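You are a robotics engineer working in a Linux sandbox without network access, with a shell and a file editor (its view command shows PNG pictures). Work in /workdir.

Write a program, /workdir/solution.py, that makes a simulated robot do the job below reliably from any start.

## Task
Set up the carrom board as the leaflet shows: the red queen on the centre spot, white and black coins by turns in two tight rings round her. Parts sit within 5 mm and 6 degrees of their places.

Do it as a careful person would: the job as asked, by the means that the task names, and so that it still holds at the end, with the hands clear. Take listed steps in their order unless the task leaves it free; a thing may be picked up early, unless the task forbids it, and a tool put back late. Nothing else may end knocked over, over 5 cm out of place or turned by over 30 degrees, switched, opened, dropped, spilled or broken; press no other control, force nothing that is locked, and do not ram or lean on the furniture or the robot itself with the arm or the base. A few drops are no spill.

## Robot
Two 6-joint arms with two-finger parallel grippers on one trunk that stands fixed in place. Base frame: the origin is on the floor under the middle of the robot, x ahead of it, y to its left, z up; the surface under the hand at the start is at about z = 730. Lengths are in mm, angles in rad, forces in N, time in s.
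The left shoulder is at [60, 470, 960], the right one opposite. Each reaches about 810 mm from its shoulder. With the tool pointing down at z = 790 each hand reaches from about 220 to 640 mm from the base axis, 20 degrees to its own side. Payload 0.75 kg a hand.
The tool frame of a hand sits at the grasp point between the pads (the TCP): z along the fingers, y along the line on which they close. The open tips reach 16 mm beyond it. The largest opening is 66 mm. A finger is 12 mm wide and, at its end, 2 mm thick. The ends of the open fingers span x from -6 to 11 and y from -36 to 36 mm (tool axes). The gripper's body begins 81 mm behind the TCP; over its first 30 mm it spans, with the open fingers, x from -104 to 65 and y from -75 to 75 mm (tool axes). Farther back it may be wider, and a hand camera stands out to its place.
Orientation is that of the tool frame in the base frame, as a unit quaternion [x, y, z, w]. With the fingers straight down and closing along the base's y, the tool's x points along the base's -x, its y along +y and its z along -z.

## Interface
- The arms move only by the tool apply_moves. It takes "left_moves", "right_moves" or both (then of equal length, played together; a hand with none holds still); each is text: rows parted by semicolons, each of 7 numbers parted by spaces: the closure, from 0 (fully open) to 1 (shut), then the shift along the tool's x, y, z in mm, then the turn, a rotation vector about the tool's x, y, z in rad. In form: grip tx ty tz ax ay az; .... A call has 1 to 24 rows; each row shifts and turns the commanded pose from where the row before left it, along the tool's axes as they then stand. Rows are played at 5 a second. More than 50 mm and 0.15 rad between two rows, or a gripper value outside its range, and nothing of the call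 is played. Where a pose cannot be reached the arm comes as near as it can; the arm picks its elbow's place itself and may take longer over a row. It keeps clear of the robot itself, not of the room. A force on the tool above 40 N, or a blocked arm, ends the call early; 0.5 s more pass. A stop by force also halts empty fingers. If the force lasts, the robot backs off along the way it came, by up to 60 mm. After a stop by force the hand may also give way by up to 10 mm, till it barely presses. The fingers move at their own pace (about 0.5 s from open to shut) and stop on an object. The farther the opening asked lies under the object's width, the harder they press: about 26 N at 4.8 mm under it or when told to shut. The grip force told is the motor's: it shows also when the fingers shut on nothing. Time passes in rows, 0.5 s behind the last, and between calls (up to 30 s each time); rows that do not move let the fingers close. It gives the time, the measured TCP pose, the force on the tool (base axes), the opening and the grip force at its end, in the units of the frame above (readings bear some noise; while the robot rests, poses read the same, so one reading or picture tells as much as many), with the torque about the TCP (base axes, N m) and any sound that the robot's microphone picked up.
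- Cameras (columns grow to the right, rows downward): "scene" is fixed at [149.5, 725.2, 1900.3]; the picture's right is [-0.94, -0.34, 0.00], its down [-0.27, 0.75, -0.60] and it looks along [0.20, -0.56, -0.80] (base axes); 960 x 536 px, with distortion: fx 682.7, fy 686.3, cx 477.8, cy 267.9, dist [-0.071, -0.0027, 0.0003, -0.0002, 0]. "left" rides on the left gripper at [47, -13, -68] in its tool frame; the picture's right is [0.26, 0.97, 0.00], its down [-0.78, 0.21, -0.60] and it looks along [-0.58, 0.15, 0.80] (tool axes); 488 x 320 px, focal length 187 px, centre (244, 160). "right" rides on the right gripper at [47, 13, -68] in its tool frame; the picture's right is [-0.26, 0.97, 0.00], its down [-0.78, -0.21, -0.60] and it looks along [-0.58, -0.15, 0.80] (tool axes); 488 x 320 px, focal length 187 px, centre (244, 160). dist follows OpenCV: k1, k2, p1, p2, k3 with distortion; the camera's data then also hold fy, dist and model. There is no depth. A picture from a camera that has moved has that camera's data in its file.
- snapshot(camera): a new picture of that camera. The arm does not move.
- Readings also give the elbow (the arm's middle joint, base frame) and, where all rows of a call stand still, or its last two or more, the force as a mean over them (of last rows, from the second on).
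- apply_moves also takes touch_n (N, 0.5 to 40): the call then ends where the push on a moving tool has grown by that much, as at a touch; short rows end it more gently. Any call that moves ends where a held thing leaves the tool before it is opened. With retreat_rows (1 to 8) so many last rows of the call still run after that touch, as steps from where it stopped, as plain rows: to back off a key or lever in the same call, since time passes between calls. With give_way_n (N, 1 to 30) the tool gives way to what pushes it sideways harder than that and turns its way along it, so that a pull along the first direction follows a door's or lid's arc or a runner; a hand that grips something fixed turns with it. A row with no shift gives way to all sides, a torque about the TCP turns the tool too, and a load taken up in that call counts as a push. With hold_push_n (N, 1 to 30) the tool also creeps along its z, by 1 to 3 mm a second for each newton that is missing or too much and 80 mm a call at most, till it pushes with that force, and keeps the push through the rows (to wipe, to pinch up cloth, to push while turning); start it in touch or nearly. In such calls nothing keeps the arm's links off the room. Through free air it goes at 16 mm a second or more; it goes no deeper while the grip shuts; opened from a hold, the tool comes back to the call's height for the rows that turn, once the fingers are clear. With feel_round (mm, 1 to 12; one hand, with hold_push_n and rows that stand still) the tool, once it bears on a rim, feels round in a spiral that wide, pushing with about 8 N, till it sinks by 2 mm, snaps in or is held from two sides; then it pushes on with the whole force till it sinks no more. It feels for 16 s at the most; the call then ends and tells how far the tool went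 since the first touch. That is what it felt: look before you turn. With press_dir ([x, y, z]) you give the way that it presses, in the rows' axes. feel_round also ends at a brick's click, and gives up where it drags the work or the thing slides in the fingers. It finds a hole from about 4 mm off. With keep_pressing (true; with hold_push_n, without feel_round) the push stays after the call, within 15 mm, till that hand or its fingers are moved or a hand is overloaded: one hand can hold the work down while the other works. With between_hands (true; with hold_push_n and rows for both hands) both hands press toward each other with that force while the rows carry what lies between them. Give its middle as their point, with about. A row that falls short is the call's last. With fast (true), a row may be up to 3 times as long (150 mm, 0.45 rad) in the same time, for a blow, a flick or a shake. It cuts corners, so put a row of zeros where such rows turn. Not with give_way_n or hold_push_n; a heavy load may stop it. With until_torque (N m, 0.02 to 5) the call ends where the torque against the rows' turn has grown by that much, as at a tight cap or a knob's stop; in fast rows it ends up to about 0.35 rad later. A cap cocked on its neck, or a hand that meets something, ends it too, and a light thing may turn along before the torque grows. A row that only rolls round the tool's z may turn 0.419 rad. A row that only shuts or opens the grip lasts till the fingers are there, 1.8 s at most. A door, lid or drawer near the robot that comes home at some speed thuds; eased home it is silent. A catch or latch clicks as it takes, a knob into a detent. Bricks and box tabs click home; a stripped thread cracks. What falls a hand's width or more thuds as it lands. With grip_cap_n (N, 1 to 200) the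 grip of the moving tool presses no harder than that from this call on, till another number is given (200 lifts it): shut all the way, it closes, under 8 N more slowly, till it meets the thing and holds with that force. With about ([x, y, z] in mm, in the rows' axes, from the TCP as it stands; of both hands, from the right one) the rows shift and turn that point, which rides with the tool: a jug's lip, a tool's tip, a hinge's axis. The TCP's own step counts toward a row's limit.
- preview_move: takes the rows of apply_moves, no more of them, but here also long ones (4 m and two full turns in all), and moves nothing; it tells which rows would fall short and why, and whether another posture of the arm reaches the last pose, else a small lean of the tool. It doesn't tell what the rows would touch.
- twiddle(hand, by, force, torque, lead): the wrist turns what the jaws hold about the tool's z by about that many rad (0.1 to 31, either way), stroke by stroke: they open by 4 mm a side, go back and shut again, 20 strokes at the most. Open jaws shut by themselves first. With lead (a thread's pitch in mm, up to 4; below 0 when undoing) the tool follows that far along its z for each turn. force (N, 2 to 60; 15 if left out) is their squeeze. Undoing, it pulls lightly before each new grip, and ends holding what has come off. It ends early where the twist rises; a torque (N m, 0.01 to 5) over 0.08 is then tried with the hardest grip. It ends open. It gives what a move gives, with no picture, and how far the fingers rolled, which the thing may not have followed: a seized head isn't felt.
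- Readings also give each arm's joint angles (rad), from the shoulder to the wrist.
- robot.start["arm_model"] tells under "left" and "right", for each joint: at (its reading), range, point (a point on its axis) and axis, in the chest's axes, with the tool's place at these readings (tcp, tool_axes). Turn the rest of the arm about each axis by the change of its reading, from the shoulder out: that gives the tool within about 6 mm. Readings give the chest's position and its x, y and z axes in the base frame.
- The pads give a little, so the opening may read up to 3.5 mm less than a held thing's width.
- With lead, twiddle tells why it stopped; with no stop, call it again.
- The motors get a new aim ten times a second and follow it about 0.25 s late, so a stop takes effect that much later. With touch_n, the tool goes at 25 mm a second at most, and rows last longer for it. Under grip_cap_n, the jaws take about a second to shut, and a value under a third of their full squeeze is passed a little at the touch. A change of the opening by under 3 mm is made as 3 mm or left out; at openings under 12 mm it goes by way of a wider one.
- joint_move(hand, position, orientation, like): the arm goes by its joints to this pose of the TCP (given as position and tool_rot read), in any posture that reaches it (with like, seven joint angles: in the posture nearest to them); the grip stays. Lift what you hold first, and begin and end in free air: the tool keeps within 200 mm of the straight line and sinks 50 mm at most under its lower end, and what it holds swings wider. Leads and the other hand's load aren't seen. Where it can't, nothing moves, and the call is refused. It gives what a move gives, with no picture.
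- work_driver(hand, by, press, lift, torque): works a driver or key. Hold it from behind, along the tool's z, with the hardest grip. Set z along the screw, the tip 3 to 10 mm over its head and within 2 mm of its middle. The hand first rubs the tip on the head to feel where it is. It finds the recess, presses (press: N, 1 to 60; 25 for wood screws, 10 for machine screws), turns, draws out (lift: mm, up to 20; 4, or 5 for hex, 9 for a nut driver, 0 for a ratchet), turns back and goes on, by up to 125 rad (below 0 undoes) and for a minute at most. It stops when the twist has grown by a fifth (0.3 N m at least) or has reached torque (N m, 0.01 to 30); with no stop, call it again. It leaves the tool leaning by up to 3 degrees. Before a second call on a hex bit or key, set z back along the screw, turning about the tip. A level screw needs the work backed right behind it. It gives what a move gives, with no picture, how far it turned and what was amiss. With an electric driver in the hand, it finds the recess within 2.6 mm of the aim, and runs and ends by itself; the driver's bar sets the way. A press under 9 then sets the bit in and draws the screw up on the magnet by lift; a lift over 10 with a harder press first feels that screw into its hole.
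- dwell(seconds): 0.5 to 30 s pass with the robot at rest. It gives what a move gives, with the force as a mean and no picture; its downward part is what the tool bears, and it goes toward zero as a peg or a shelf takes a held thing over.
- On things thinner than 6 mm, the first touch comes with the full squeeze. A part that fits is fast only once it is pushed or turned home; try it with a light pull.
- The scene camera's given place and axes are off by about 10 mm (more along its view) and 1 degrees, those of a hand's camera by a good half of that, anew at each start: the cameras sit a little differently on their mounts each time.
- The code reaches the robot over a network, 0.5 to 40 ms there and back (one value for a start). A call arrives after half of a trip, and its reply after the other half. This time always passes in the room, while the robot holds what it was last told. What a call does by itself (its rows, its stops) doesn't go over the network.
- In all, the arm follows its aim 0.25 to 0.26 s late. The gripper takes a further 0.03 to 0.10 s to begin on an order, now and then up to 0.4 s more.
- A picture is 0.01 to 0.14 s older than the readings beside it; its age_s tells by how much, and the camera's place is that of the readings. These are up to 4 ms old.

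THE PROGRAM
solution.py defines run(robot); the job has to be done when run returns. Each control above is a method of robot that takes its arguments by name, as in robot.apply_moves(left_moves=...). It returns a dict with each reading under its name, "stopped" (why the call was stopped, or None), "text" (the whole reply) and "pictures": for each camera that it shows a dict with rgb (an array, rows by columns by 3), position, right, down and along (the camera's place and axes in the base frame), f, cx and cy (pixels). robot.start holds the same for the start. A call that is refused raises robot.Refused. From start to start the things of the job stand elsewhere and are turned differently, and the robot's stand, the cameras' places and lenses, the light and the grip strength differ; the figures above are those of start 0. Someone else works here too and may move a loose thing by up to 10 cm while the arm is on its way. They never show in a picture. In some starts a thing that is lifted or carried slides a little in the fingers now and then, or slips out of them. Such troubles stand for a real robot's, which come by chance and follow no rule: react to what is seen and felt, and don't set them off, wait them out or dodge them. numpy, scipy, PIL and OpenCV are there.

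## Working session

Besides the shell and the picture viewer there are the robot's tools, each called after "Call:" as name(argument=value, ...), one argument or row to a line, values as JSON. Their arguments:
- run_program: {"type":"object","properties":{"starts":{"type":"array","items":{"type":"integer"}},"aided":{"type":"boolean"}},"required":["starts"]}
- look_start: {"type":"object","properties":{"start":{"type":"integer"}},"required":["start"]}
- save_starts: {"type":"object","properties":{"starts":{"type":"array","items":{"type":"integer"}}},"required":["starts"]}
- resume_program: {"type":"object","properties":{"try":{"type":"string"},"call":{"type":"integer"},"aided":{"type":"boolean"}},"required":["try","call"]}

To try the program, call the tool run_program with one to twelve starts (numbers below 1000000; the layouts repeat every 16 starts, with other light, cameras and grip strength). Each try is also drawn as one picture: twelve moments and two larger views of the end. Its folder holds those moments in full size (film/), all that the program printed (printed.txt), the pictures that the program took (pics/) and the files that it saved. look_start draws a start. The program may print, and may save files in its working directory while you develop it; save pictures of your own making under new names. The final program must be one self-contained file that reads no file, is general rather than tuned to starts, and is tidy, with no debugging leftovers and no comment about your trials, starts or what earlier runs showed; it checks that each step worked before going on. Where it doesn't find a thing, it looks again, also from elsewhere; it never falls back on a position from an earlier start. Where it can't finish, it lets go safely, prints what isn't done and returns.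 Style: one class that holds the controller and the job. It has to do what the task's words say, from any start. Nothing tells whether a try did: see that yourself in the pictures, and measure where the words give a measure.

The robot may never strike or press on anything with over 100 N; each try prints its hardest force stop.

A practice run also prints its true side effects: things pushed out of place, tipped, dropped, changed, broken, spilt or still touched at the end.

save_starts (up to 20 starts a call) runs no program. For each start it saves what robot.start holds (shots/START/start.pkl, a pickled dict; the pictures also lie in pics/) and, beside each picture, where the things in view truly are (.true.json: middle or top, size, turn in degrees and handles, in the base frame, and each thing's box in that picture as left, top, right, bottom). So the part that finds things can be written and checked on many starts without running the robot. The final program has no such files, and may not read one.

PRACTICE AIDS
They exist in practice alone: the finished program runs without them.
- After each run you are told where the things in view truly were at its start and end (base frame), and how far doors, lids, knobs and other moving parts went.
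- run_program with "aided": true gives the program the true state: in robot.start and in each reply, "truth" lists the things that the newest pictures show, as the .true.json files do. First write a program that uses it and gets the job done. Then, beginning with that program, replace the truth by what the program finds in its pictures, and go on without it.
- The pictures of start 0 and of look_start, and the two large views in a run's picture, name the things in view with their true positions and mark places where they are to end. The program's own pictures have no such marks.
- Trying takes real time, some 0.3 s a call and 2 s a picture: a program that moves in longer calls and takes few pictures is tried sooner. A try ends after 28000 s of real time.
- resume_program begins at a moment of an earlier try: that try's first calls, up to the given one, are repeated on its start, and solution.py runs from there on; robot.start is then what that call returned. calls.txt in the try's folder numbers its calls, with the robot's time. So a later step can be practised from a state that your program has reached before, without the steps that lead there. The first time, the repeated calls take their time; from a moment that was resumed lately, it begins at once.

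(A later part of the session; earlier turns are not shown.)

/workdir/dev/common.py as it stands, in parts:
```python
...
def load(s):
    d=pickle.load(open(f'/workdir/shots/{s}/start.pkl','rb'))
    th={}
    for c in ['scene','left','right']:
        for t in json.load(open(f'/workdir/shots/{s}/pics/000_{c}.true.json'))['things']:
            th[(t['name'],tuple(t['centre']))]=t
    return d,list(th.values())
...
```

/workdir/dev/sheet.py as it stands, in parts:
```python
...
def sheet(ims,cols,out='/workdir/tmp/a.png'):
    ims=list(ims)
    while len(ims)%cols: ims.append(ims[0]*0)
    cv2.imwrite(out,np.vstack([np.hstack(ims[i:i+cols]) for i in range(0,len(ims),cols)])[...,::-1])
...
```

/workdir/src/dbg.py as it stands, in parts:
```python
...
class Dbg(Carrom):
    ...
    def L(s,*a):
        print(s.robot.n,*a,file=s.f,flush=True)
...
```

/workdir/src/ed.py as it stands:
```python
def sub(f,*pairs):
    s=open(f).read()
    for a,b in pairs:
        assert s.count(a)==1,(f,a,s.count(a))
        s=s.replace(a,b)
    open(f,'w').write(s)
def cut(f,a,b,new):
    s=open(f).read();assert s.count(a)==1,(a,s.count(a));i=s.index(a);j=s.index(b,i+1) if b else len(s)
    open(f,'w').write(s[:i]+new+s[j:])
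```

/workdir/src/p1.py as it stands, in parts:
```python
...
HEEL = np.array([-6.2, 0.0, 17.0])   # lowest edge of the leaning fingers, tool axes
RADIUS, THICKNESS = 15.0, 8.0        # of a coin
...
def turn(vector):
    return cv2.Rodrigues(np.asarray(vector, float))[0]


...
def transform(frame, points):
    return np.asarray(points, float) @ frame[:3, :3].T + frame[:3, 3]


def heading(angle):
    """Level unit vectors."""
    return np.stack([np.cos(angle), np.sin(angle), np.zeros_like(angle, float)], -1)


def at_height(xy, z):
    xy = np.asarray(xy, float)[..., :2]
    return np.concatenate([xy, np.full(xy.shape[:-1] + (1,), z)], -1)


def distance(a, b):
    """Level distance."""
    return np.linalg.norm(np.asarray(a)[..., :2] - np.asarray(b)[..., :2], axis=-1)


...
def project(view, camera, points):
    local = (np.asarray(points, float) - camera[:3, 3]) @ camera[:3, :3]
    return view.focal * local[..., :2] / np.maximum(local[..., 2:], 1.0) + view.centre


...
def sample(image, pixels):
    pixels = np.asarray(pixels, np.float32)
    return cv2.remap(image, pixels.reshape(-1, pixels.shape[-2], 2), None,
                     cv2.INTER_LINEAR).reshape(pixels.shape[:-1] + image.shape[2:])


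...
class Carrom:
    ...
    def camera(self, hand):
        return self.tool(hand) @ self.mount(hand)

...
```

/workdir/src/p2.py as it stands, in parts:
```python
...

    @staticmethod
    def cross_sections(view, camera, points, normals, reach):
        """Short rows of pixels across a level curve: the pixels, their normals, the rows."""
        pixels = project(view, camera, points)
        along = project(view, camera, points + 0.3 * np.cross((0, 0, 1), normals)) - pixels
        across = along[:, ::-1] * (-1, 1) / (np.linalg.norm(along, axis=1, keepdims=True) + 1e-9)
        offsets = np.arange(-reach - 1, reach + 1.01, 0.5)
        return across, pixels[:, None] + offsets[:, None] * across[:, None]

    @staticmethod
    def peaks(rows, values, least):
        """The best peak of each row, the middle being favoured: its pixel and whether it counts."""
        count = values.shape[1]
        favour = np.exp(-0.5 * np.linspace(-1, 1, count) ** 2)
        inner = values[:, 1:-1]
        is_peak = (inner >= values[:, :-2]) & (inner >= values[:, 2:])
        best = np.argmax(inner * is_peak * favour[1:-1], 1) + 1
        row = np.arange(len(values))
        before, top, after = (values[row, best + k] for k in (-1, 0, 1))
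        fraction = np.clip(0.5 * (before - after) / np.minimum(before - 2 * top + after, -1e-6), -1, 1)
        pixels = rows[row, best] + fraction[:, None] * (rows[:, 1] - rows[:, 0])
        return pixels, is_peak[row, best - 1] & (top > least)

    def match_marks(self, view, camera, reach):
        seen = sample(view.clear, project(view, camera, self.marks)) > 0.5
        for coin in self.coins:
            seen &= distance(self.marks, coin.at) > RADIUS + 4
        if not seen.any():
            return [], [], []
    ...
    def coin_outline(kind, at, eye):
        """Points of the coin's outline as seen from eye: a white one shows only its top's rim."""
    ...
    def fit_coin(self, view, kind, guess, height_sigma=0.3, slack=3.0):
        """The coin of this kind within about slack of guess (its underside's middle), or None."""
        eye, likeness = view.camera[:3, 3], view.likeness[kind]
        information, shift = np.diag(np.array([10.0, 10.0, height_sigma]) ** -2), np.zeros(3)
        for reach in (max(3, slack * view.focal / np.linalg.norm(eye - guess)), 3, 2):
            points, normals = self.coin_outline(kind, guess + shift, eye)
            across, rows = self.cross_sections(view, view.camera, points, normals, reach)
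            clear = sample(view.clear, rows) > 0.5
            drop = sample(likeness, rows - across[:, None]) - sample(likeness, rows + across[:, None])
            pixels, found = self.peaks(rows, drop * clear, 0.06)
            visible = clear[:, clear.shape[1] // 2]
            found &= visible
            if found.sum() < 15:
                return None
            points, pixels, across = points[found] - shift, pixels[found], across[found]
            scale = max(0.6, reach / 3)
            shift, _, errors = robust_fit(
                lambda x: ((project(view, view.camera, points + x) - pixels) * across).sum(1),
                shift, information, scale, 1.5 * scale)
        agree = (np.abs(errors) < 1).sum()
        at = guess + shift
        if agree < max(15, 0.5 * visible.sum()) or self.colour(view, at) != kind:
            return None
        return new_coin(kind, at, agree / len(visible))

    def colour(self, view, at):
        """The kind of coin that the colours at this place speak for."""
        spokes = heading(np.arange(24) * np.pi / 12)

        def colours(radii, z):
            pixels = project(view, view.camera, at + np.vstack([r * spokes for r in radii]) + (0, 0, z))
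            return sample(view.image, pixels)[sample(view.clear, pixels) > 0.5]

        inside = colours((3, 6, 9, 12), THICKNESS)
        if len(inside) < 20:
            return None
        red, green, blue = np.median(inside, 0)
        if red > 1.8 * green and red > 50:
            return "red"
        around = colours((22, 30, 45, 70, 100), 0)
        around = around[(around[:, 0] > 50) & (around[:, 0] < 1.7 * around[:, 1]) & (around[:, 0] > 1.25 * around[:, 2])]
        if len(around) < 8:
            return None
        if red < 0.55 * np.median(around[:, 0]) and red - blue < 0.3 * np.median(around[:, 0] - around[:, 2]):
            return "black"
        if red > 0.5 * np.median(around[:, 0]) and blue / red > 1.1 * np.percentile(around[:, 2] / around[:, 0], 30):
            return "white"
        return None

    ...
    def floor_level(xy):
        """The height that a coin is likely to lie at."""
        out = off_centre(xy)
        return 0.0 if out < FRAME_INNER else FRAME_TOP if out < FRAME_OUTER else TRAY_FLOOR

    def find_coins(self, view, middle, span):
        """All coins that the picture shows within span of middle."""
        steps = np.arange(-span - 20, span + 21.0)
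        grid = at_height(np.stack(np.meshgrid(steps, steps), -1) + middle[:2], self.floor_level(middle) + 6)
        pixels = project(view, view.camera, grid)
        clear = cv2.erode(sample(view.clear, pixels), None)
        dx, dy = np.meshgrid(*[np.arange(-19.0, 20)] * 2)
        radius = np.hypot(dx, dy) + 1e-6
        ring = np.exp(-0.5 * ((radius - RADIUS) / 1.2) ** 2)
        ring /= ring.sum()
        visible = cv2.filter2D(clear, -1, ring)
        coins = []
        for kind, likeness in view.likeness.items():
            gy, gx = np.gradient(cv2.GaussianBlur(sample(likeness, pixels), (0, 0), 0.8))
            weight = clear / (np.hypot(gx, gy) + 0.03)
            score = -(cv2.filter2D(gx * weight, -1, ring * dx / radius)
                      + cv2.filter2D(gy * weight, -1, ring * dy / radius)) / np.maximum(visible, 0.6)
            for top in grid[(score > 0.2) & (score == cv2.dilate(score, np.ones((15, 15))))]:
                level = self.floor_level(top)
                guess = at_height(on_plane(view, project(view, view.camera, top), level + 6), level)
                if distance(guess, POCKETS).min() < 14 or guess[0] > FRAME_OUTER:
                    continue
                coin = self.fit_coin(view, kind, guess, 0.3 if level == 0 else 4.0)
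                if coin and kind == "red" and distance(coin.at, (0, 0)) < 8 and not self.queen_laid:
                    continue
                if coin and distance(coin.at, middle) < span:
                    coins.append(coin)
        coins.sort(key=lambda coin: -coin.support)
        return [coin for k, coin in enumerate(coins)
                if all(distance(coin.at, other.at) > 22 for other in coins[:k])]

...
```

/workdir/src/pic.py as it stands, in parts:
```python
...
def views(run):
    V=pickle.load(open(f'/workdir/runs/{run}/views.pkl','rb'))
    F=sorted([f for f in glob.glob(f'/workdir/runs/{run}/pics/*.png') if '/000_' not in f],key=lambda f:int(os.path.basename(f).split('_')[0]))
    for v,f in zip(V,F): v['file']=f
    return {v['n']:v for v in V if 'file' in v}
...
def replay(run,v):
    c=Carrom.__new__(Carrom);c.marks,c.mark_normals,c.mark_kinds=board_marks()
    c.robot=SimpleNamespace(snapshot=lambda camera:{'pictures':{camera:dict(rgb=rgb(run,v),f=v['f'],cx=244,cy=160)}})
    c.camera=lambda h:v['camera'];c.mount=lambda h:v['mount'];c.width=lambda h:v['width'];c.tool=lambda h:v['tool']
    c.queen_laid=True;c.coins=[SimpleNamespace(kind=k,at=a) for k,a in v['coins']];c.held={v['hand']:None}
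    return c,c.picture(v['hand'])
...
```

View /workdir/tmp/b.png

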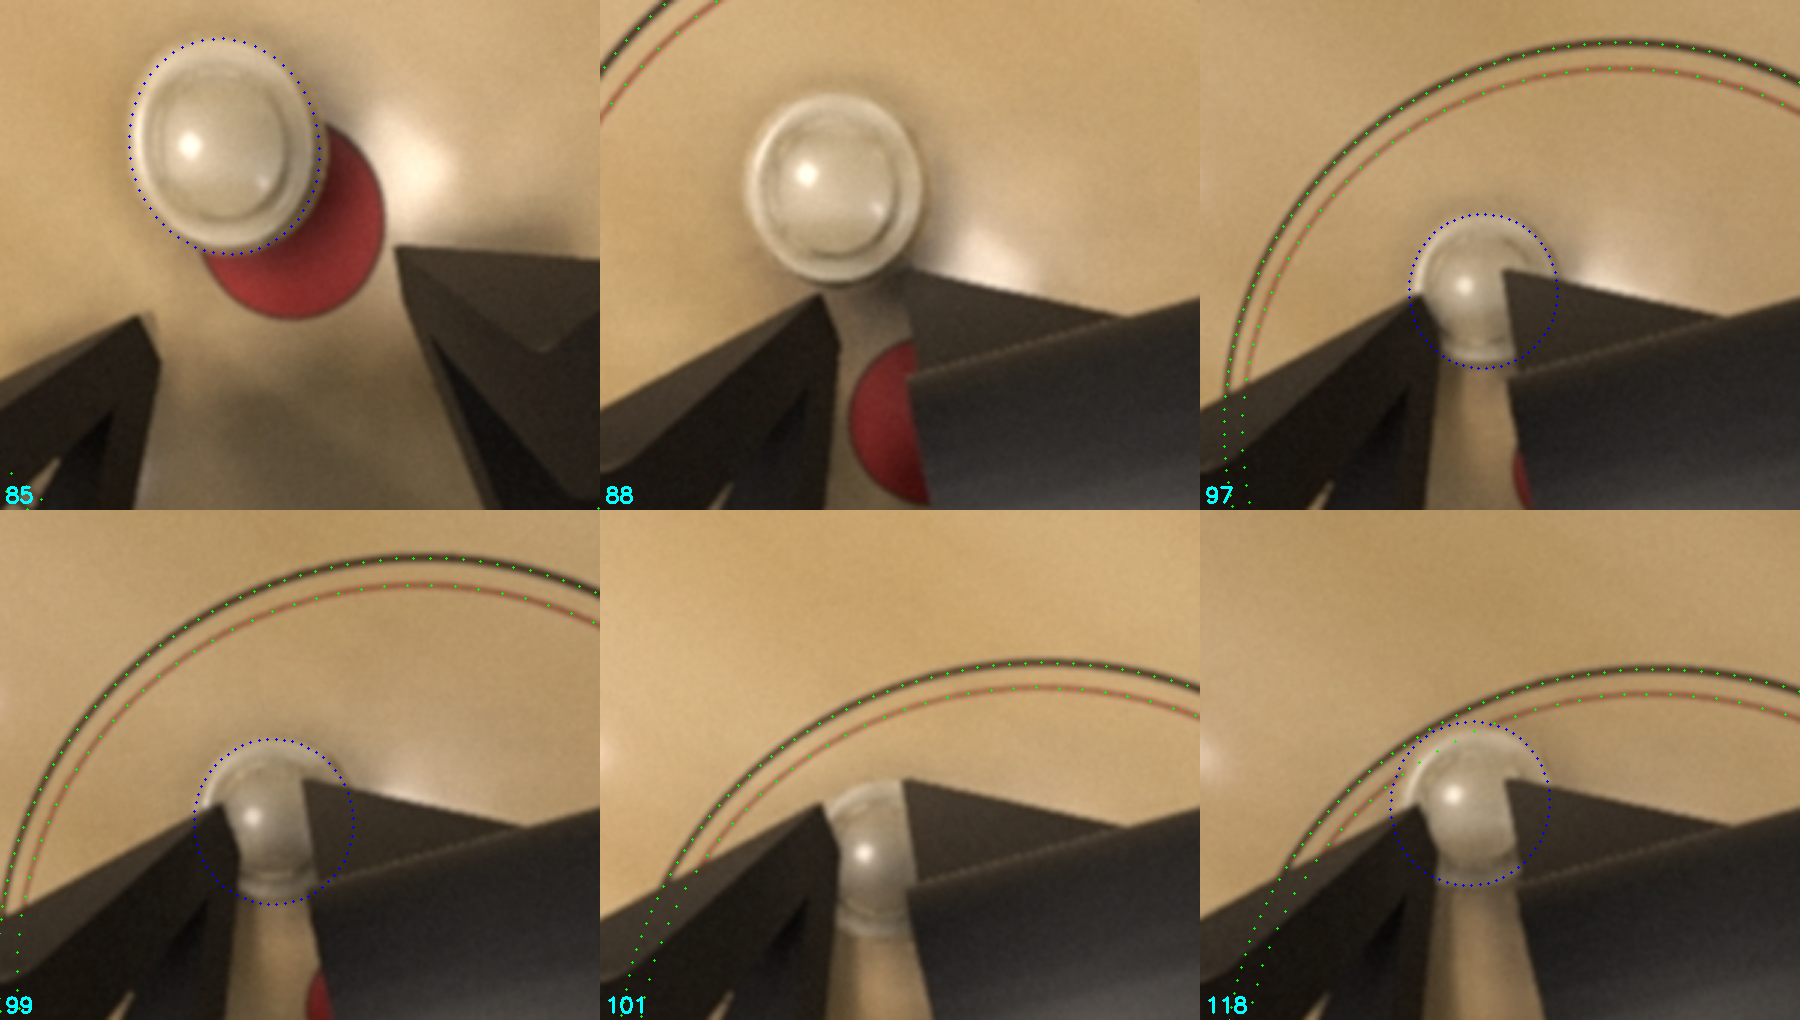

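View /workdir/tmp/a.png

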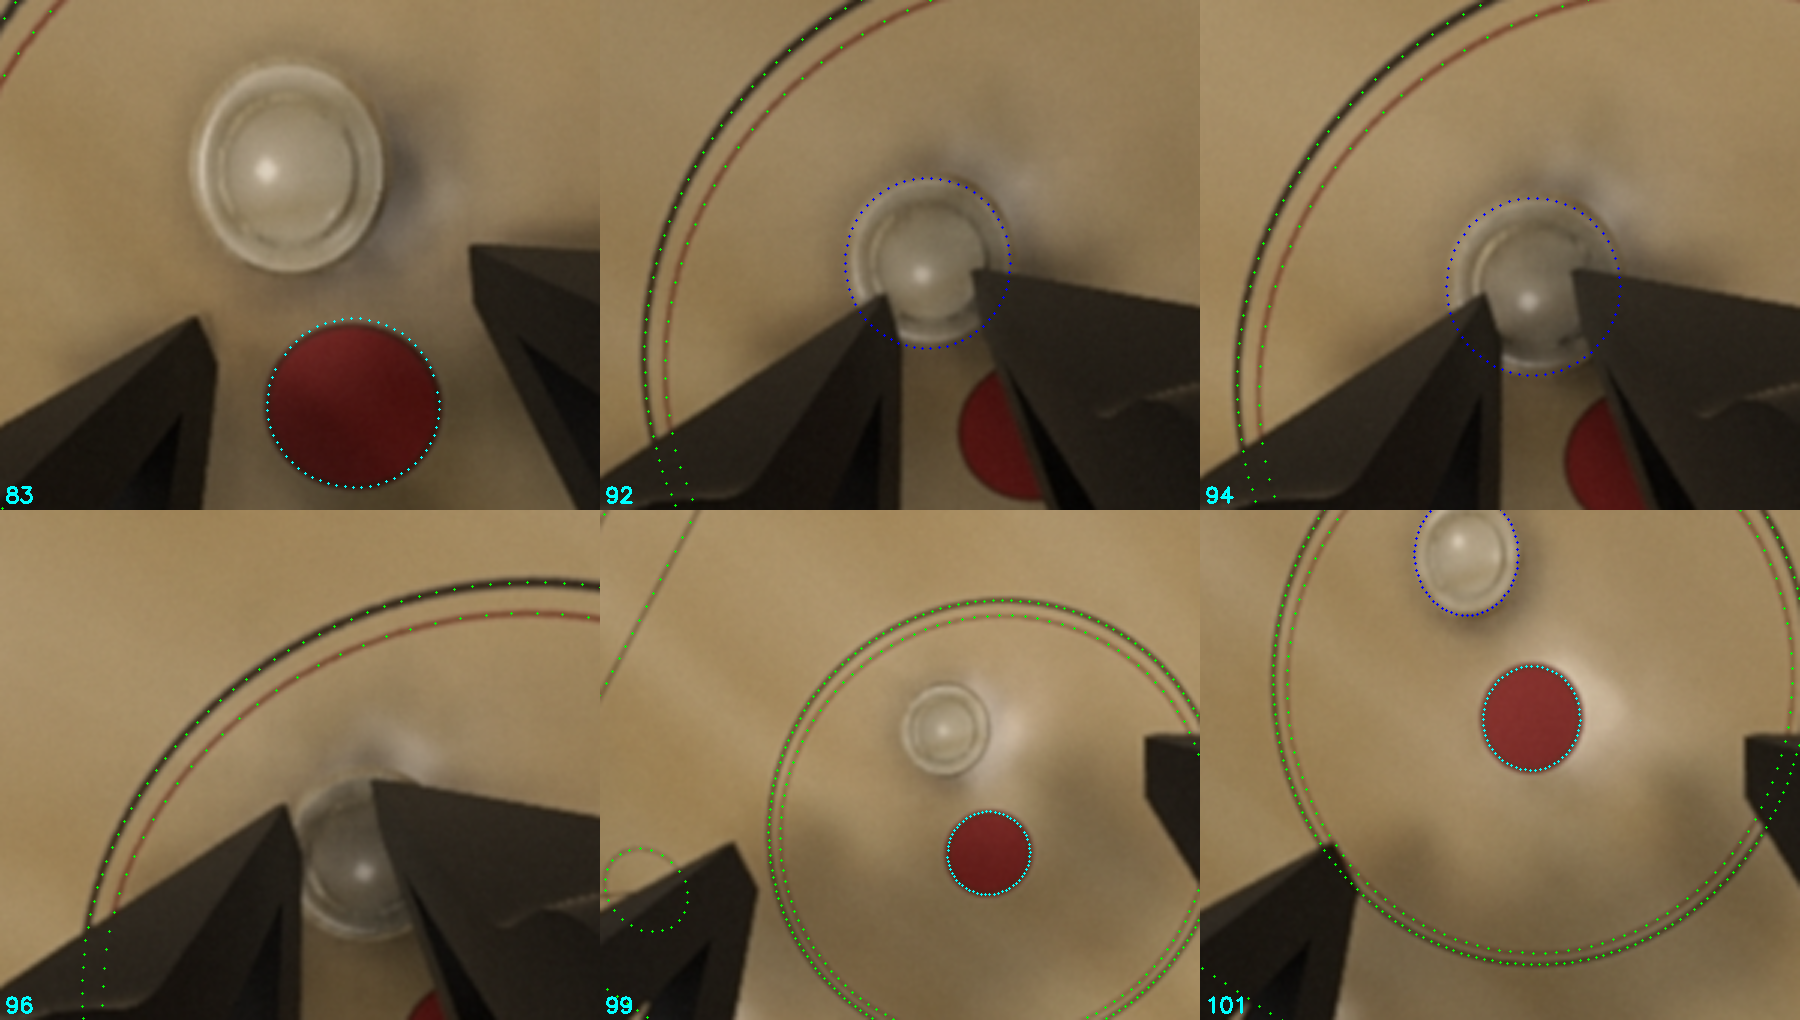

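```bash
cd /workdir/src; python3 - <<'E'
import pickle,numpy as np
V=pickle.load(open('/workdir/runs/016_start6/views.pkl','rb'))
print(len(V));v=V[120];print(v['n'],v['phase']);print(v['truth'][:3],len(v['truth']))
import collections
print(collections.Counter(len(v['truth']) for v in V))
print(collections.Counter(t['name'] for v in V for t in v['truth']))
E
cat ../dev/sheet.py; ls /workdir/runs; df -h /workdir | tail -1; python3 -c "import sklearn" ; python3 -c "import torch"
```

```text
455
300 drag
[{'name': 'carrom board', 'centre': [591.0, -81.0, 744.0], 'size': [500.0, 500.0, 28.0], 'yaw': -90.0, 'tilt': 0, 'foot_top_z': [730.0, 758.0]}, {'name': 'red queen', 'centre': [609.0, 304.0, 740.0], 'size': [30.0, 30.0, 8.0], 'yaw': -1.0, 'tilt': 0, 'foot_top_z': [736.0, 744.0]}, {'name': 'white carrom coin', 'centre': [407.0, 243.0, 740.0], 'size': [30.0, 30.0, 8.0], 'yaw': -1.0, 'tilt': 0, 'foot_top_z': [736.0, 744.0]}] 16
Counter({16: 455})
Counter({'white carrom coin': 4095, 'black carrom coin': 2275, 'carrom board': 455, 'red queen': 455})
import sys,pickle,re,numpy as np,cv2
def sheet(ims,cols,out='/workdir/tmp/a.png'):
    ims=list(ims)
    while len(ims)%cols: ims.append(ims[0]*0)
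    cv2.imwrite(out,np.vstack([np.hstack(ims[i:i+cols]) for i in range(0,len(ims),cols)])[...,::-1])
if __name__=='__main__':
    ims=[]
    for f in sys.argv[2:]:
        m,L=pickle.load(open(f'/workdir/runs/{f}/log.pkl','rb'))
        for l in L:
            if l['cam']!='scene' and re.fullmatch(sys.argv[1],l['tag']):
                im=l['pic']['rgb'].copy();cv2.putText(im,l['cam'][0]+' '+l['tag'],(5,312),0,0.6,(0,255,255),2);ims.append(im)
    sheet(ims,4)
002_start1
003_start1
004_start1
005_start1
005_start6
006_start1
006_start9
007_start1
008_start1
009_start1
010_start1
010_start2
010_start3
010_start6
011_start1
012_start3
012_start9
013_start3
013_start9
014_start3
014_start9
015_start9
016_start2
016_start6
016_start8
016_start9
/dev/vda        252G  2.6G   79G   4% /Traceback (most recent call last):
  File "<string>", line 1, in <module>
    import sklearn
ModuleNotFoundError: No module named 'sklearn'
Traceback (most recent call last):
  File "<string>", line 1, in <module>
    import torch
ModuleNotFoundError: No module named 'torch'
```

```bash
cd /workdir/src; cat > ds.py <<'E'
import sys
sys.argv=sys.argv[:1]+sys.argv[1:]
exec(open('/workdir/src/pic.py').read().split("if __name__")[0])
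KIND={'white carrom coin':'white','black carrom coin':'black','red queen':'red'}
def truth(v):
    T=v['truth'] or []
    b=[t for t in T if t['name']=='carrom board']
    if not b: return None
    o=np.array(b[0]['centre']);R=turn([0,0,-np.radians(b[0]['yaw']+90)])
    return [(KIND[t['name']],R@(np.array(t['centre'])-o)-(0,0,4),t.get('tilt',0)) for t in T if t['name'] in KIND]
def patch(view,at,half=24,step=0.4):
    s=np.arange(-half,half,step);g=at_height(np.stack(np.meshgrid(s,s),-1)+at[:2],at[2]+7.3)
    px=project(view,view.camera,g)
    return np.uint8(np.clip(sample(view.image,px)-4,0,255)*(0.4+0.6*sample(view.clear,px))[...,None])
E
cat > t4.py <<'E'
exec(open('ds.py').read())
rng=np.random.default_rng(0);ims=[]
for run in ('014_start3','016_start2','016_start6','016_start8','016_start9'):
    V=views(run);ks=[k for k in V if k>50];cnt=0
    for k in rng.permutation(ks):
        v=V[k];T=truth(v)
        if not T or not v['on']: continue
        c,view=replay(run,v)
        W=[a for kind,a,t in T if kind=='white' and t<10 and distance(a,v['camera'][:3,3])<170 and sample(view.clear,project(view,view.camera,c.coin_outline('white',a,0)[0])).mean()>0.5]
        if not W: continue
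        ims.append(patch(view,W[rng.integers(len(W))]));cnt+=1
        if cnt==28: break
sheet(ims,14)
E
python3 t4.py
```

```text
(no output)
```

View /workdir/tmp/a.png

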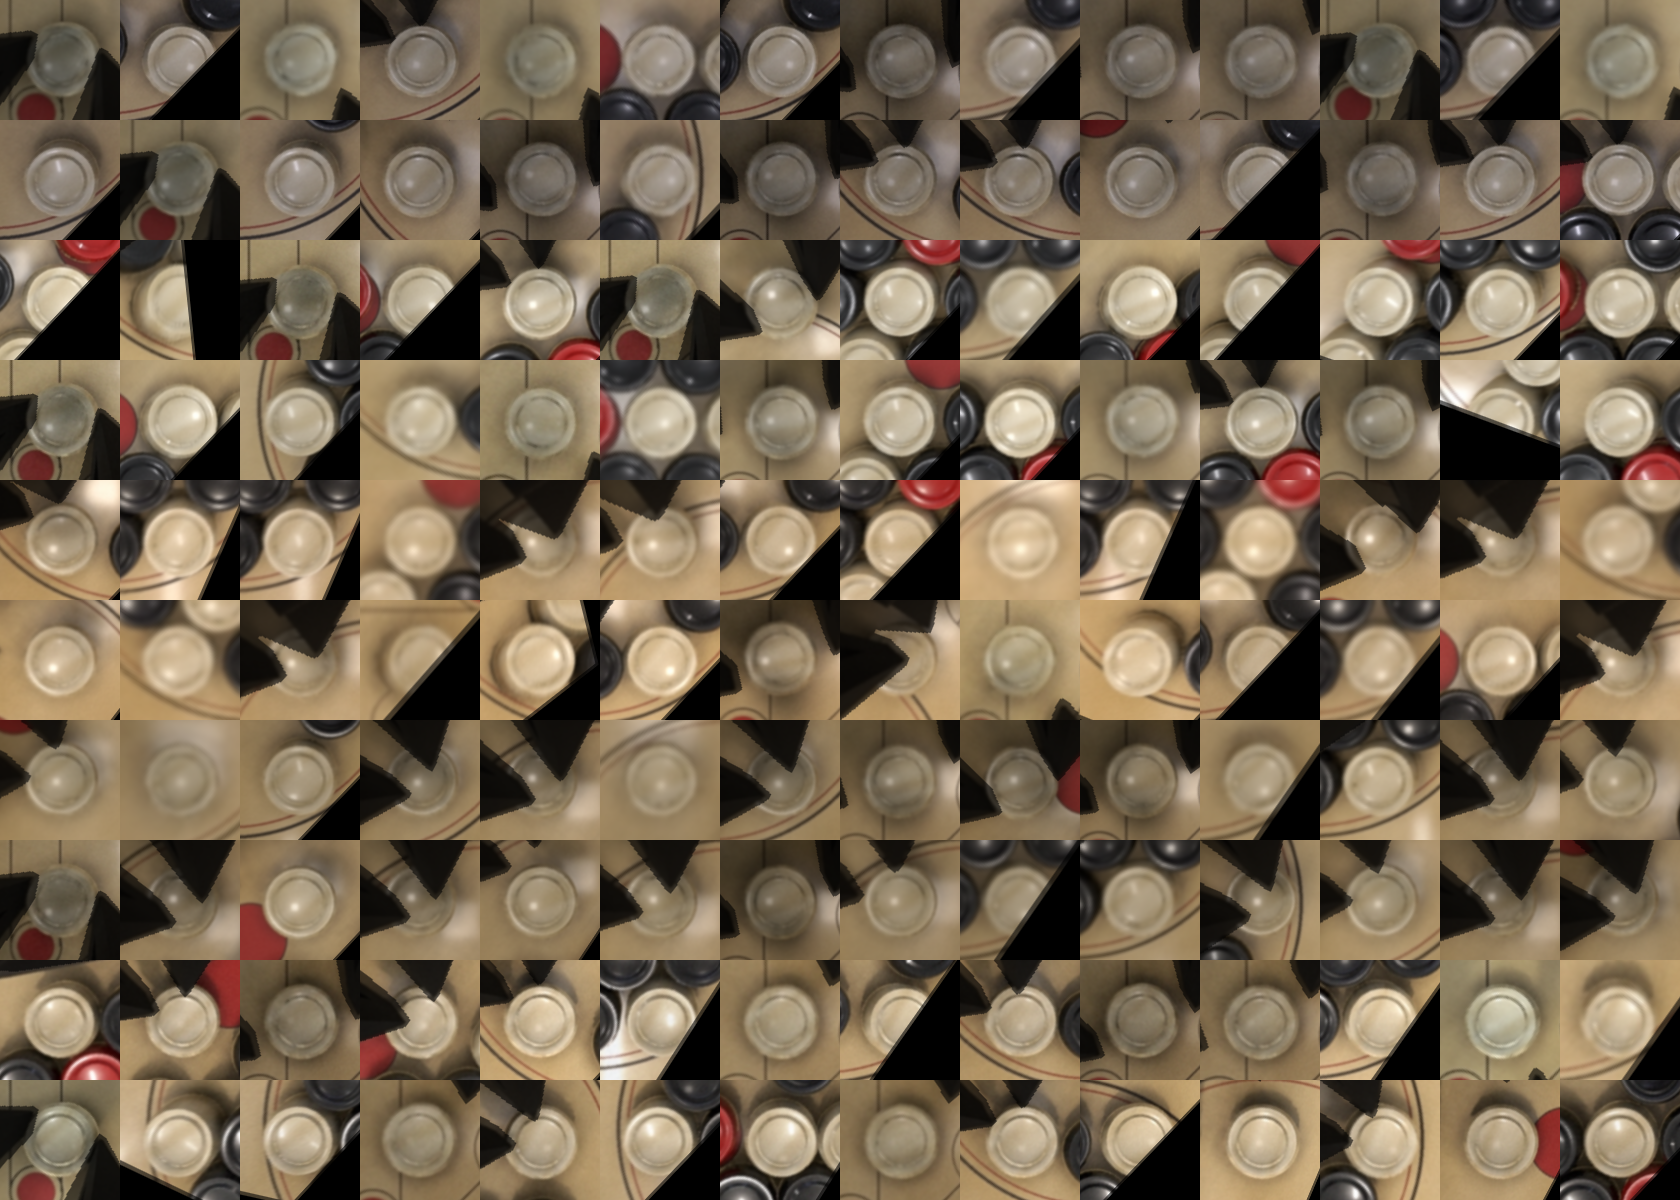

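```bash
cd /workdir/src; cat > t5.py <<'E'
exec(open('ds.py').read())
import multiprocessing as mp
RAD=np.arange(0,20.1,0.5)
def one(a):
    run,k,v=a;T=truth(v)
    if not T: return []
    W=np.array([a for kind,a,t in T if kind=='white'])
    if len(W)<9: return []
    c,view=replay(run,v);old=c.colour
    c.colour=lambda view,at:'white'
    view.likeness={'white':view.likeness['white']}
    mid=at_height(transform(v['tool'],HEEL)+20*heading(np.arctan2(v['tool'][0,1],-v['tool'][1,1])),0)
    out=[]
    for coin in c.find_coins(view,mid,165):
        d=distance(W,coin.at);px=project(view,view.camera,coin.at+RAD[:,None,None]*heading(np.arange(60)*np.pi/30)+(0,0,7.3))
        out.append(dict(run=run,n=k,at=coin.at,d=d.min(),err=coin.at-W[d.argmin()],sup=coin.support,col=old(view,coin.at),prof=sample(view.image,px),clear=sample(view.clear,px),rng=np.linalg.norm(coin.at-view.camera[:3,3]),on=v['on'],patch=patch(view,coin.at),phase=v['phase']))
    for w in W:
        vis=sample(view.clear,project(view,view.camera,c.coin_outline('white',w,0)[0])).mean()
        if vis>0.5 and distance(w,mid)<160 and not any(distance(w,o['at'])<6 for o in out if 'sup' in o): out.append(dict(run=run,n=k,at=w,miss=vis,patch=patch(view,w),rng=np.linalg.norm(w-view.camera[:3,3])))
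    return out
J=[]
for run in ('014_start3','016_start2','016_start6','016_start8','016_start9'):
    V=views(run);J+=[(run,k,V[k]) for k in V if k>36]
J=[j for i,j in enumerate(J) if j[2]['phase'] in('inspect','search','recover') or i%3==0]
print(len(J))
with mp.Pool(2) as p: R=sum(p.map(one,J,8),[])
pickle.dump(R,open('../tmp/w.pkl','wb'));print(len(R))
E
time python3 t5.py; cat > t6.py <<'E'
exec(open('ds.py').read())
RAD=np.arange(0,20.1,0.5)
R=pickle.load(open('../tmp/w.pkl','rb'))
M=[r for r in R if 'miss' in r];P=[r for r in R if 'sup' in r and r['d']<5];N=[r for r in R if 'sup' in r and r['d']>=7]
print(len(M),len(P),len(N),'colour ok',sum(r['col']=='white' for r in P),sum(r['col']=='white' for r in N))
for lo,hi in((0,100),(100,140),(140,190),(190,300)):
    X=[np.log(r['prof'][...,2]) for r in P if lo<r['rng']<hi and r['clear'].min()>0.9]
    m=np.mean([np.median(x-x[25],1) for x in X],0);print(lo,len(X),np.round(100*m[14:38]).astype(int))
print(RAD[14:38])
E
python3 t6.py
```

```text
703
2615
142 1537 876 colour ok 1460 104
0 15 [ -2  -3  -5  -6  -6  -8 -18 -22 -15  -6  -2   0  -1  -8 -24 -44 -56 -60 -60 -59 -57 -55 -52 -50]
100 98 [  1  -1  -2  -4  -6 -10 -15 -15 -11  -6  -2   0  -1  -8 -23 -41 -54 -60 -62 -62 -61 -58 -55 -53]
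140 164 [  1   1  -1  -2  -5  -8 -10 -10  -7  -4  -1   0  -3 -12 -26 -43 -58 -66 -71 -72 -73 -73 -73 -73]
190 477 [  3   2   1  -1  -3  -5  -7  -6  -4  -2   0   0  -4 -11 -22 -34 -45 -53 -56 -58 -57 -55 -54 -53]
[ 7.   7.5  8.   8.5  9.   9.5 10.  10.5 11.  11.5 12.  12.5 13.  13.5 14.  14.5 15.  15.5 16.  16.5 17.  17.5 18.  18.5]
real	0m22.817s
user	0m42.383s
sys	0m2.205s
```

```bash
cd /workdir/src; cat >> t6.py <<'E'
def feats(r):
    p=np.log(r['prof']+10);ok=(r['clear'][[20,25,32]]>0.5).all(0)
    if ok.sum()<8: return np.full(7,-1.)
    p=p[:,ok];L=p[...,2]
    g=L[25]-(L[20]+L[21])/2;o=L[25]-L[32];i=L[15]-(L[20]+L[21])/2
    s=p[...,2]-p[...,0]
    return np.array([np.median(g),np.mean(np.minimum(g,o)>0.01),np.median(np.minimum(g,o)),np.median(g+i),np.percentile(s[25]-s[34],70),np.median(p[25,:,0]-p[25,:,1]),np.median(np.abs(L[10:26]-np.median(L[10:26])))])
FP=np.array([feats(r) for r in P]);FN=np.array([feats(r) for r in N])
q=[0.5,2,5,20,50,80,95,98,99.5]
for k in range(7): print(k,np.percentile(FP[:,k],q).round(3),'\n ',np.percentile(FN[:,k],q).round(3))
print('sup',np.percentile([r['sup'] for r in P],q),np.percentile([r['sup'] for r in N],q))
o=np.argsort(-FN[:,1]);o2=np.argsort(FP[:,1])
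def lab(r,f):
    im=r['patch'].copy();cv2.putText(im,'%.2f %d'%(f,r['rng']),(2,12),0,0.4,(0,255,255));return im
rng=np.random.default_rng(0)
sheet([lab(N[k],FN[k,1]) for k in o[:56]]+[lab(P[k],FP[k,1]) for k in o2[:42]]+[lab(M[k],M[k]['miss']) for k in rng.permutation(len(M))[:42]],14)
E
python3 t6.py | tail -16
```

```text
[ 7.   7.5  8.   8.5  9.   9.5 10.  10.5 11.  11.5 12.  12.5 13.  13.5 14.  14.5 15.  15.5 16.  16.5 17.  17.5 18.  18.5]
0 [-1.   -0.03 -0.    0.04  0.08  0.13  0.19  0.22  0.26] 
  [-0.09 -0.07 -0.05 -0.    0.    0.01  0.26  0.42  0.55]
1 [-1.    0.2   0.41  0.74  0.9   0.98  1.    1.    1.  ] 
  [0.   0.   0.05 0.13 0.23 0.43 0.85 0.95 1.  ]
2 [-1.   -0.03 -0.    0.04  0.08  0.12  0.18  0.22  0.25] 
  [-0.09 -0.08 -0.05 -0.01  0.    0.01  0.2   0.33  0.47]
3 [-1.   -0.06  0.05  0.12  0.17  0.23  0.34  0.38  0.43] 
  [-0.16 -0.05 -0.03 -0.    0.    0.01  0.54  0.74  0.91]
4 [-1.    0.05  0.06  0.12  0.16  0.21  0.23  0.24  0.26] 
  [-0.46 -0.41 -0.05  0.01  0.02  0.04  0.29  0.38  0.44]
5 [-1.    0.04  0.05  0.07  0.1   0.11  0.13  0.13  0.13] 
  [-0.01  0.01  0.03  0.11  0.15  0.18  0.73  1.01  1.06]
6 [-1.    0.04  0.04  0.05  0.05  0.07  0.08  0.1   0.16] 
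  [0.01 0.01 0.02 0.02 0.04 0.06 0.15 0.2  0.25]
sup [0.26 0.3  0.35 0.55 0.78 0.97 1.   1.   1.  ] [0.25 0.25 0.28 0.5  0.73 0.97 1.   1.   1.  ]
```

View /workdir/tmp/a.png

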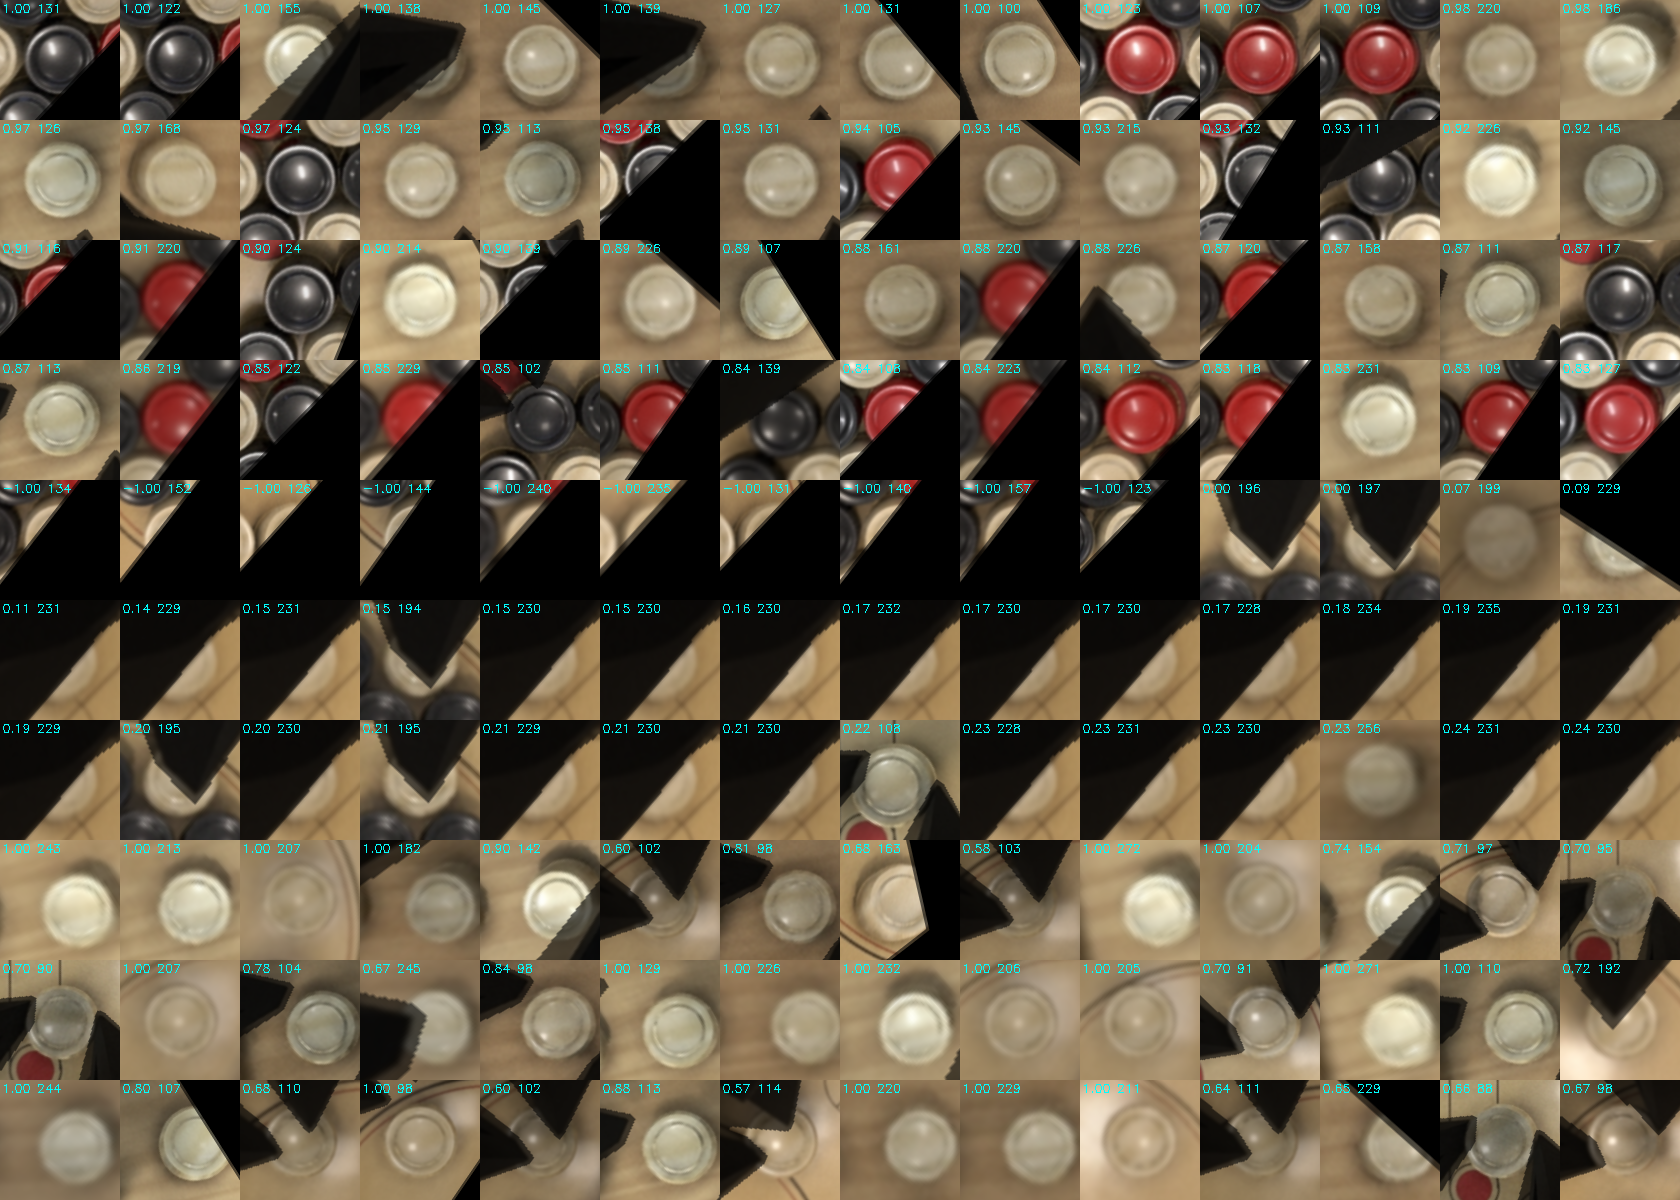

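```bash
cd /workdir/src; python3 - <<'E'
from ed import *
sub('p2.py',
('''            pixels, found = self.peaks(rows, drop * clear, 0.06)
''','''            pixels, found = self.peaks(rows, drop * clear, 0.025 if kind == "white" else 0.06)
'''))
cut('p2.py','    def colour(self, view, at):','    @staticmethod\n    def floor_level','''    @staticmethod
    def colour(view, at):
        """The kind of coin that shows at this place, or None; the groove tells it from glare or print."""
        spokes = heading(np.arange(48) * np.pi / 24)

        def rings(radii, z=7.3):
            pixels = project(view, view.camera, at + np.multiply.outer(radii, spokes) + (0, 0, z))
            return sample(view.image, pixels), sample(view.clear, pixels) > 0.5

        colours, clear = rings((3, 7.5, 10.3, 12.5))
        if clear[1:].all(0).sum() < 10:
            return None
        red, green, _ = np.median(colours[clear], 0)
        dish, groove, rim = np.log(colours[1:, clear[1:].all(0), 2] + 10)
        if red > 1.8 * green and red > 50:
            return "red" if np.median(np.abs(rim + dish - 2 * groove)) > 0.045 else None
        around, clear_around = rings((22, 30, 45, 70, 100), 0)
        reds, greens, blues = around[clear_around].T
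        wood = (reds > 50) & (reds < 1.7 * greens) & (reds > 1.25 * blues)
        if wood.sum() < 8:
            return None
        warmth = np.median(colours[clear][:, 0] - colours[clear][:, 2])
        if red < 0.55 * np.median(reds[wood]) and warmth < 0.3 * np.median((reds - blues)[wood]):
            return "black"
        grooved = np.median(rim + dish - 2 * groove) > 0.035 and np.mean(rim > groove) > 0.5
        return "white" if grooved and red > 0.45 * np.median(reds[wood]) else None

''')
sub('p2.py',
('''self.floor_level(middle) + 6)''','''self.floor_level(middle) + 7)'''),
('''        ring = np.exp(-0.5 * ((radius - RADIUS) / 1.2) ** 2)
        ring /= ring.sum()
        visible = cv2.filter2D(clear, -1, ring)
''','''
        def ring(size, blur):
            weights = np.exp(-0.5 * ((radius - size) / blur) ** 2)
            return weights / weights.sum()

        visible = cv2.filter2D(clear, -1, ring(RADIUS, 1.2))
'''),
('''            gy, gx = np.gradient(cv2.GaussianBlur(sample(likeness, pixels), (0, 0), 0.8))
            weight = clear / (np.hypot(gx, gy) + 0.03)
            score = -(cv2.filter2D(gx * weight, -1, ring * dx / radius)
                      + cv2.filter2D(gy * weight, -1, ring * dy / radius)) / np.maximum(visible, 0.6)
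''','''            rise = (ring(11.4, 0.6) - ring(14.2, 0.7) - 0.5 * ring(9.2, 0.6)) / 1.5 if kind == "white" \\
                else -ring(RADIUS, 1.2)
            gy, gx = np.gradient(sample(likeness, pixels))
            weight = clear / (np.hypot(gx, gy) + 0.02)
            score = (cv2.filter2D(gx * weight, -1, rise * dx / radius)
                     + cv2.filter2D(gy * weight, -1, rise * dy / radius)) / np.maximum(visible, 0.6)
'''),
('level + 6), level)','level + 7), level)'),
('''                if coin and kind == "red" and distance(coin.at, (0, 0)) < 8 and not self.queen_laid:
                    continue
''',''))
E
cat > t7.py <<'E'
exec(open('ds.py').read())
import multiprocessing as mp,collections
def one(a):
    run,k,v=a;T=truth(v)
    if not T: return []
    c,view=replay(run,v)
    mid=at_height(transform(v['tool'],HEEL)+20*heading(np.arctan2(v['tool'][0,1],-v['tool'][1,1])),0)
    F=c.find_coins(view,mid,165);out=[]
    full={kind:sum(t[0]==kind for t in T)==n for kind,n in(('white',9),('red',1),('black',9))}
    for coin in F:
        W=np.array([a for kind,a,t in T if kind==coin.kind]+[(999,999,0)]);d=distance(W,coin.at);w=W[d.argmin()]
        tol=4 if v['on'] and abs(w[2])<1 else 14
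        tag='ok' if d.min()<tol else 'false' if full[coin.kind] or any(distance(a,coin.at)<20 for _,a,_ in T) or not any(distance(a,coin.at)<10 and kk==coin.kind for kk,a in v['coins']) else 'unk'
        if tag=='false' and v['held']==coin.kind and distance(coin.at,mid)<40: tag='unk'
        out.append(dict(tag=tag,kind=coin.kind,run=run,n=k,at=coin.at,err=coin.at-w,sup=coin.support,patch=patch(view,coin.at) if tag=='false' else None,board=v['on'] and abs(w[2])<1,rng=np.linalg.norm(coin.at-view.camera[:3,3])))
    for kind,w,t in T:
        vis=sample(view.clear,project(view,view.camera,c.coin_outline(kind,w,view.camera[:3,3])[0])).mean()
        if vis>0.55 and t<10 and w[2]<2 and distance(w,mid)<150 and not any(distance(w,o.at)<14 and o.kind==kind for o in F): out.append(dict(tag='miss',kind=kind,run=run,n=k,at=w,sup=vis,patch=patch(view,w),rng=np.linalg.norm(w-view.camera[:3,3])))
    return out
J=[]
for run in sys.argv[1:] or ('014_start3','016_start2','016_start6','016_start8','016_start9'):
    V=views(run);J+=[(run,k,V[k]) for k in V if k>50]
J=[j for i,j in enumerate(J) if j[2]['phase'] in('inspect','search','recover') or i%3==0]
with mp.Pool(2) as p: R=sum(p.map(one,J,8),[])
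print(len(J),sorted(collections.Counter((r['kind'],r['tag']) for r in R).items()))
for kind in('white','black','red'):
    E=np.array([r['err'] for r in R if r['tag']=='ok' and r['kind']==kind and r['board']]);print(kind,len(E),E.mean(0),E.std(0),np.percentile(np.hypot(*E[:,:2].T),[50,90,99,100]))
def lab(r):
    im=r['patch'].copy();cv2.putText(im,'%s%s %.1f %d'%(r['tag'][0],r['kind'][0],r['sup'],r['rng']),(2,12),0,0.4,(0,255,255));cv2.putText(im,'%s %d'%(r['run'][2]+'_'+r['run'][9:],r['n']),(2,116),0,0.4,(0,255,255));return im
rng=np.random.default_rng(0);B=[]
for tag in('false','miss'):
    X=[r for r in R if r['tag']==tag];B+=sorted([X[k] for k in rng.permutation(len(X))[:56]],key=lambda r:r['kind'])
if B: sheet([lab(r) for r in B],14)
E
time python3 t7.py
```

```text
685 [(('black', 'false'), 21), (('black', 'miss'), 53), (('black', 'ok'), 950), (('black', 'unk'), 608), (('red', 'false'), 10), (('red', 'miss'), 17), (('red', 'ok'), 207), (('white', 'false'), 18), (('white', 'miss'), 52), (('white', 'ok'), 1567)]
white 1338 [-0.01  0.6  -0.03] [0.57 0.47 0.03] [0.84 1.38 1.91 2.67]
black 824 [ 0.07  0.14 -0.04] [0.45 0.56 0.04] [0.58 1.04 1.53 2.49]
red 177 [ 0.24  1.12 -0.  ] [1.5  1.06 0.05] [2.02 3.01 3.66 3.74]
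real	0m38.388s
user	1m14.228s
sys	0m1.710s
```

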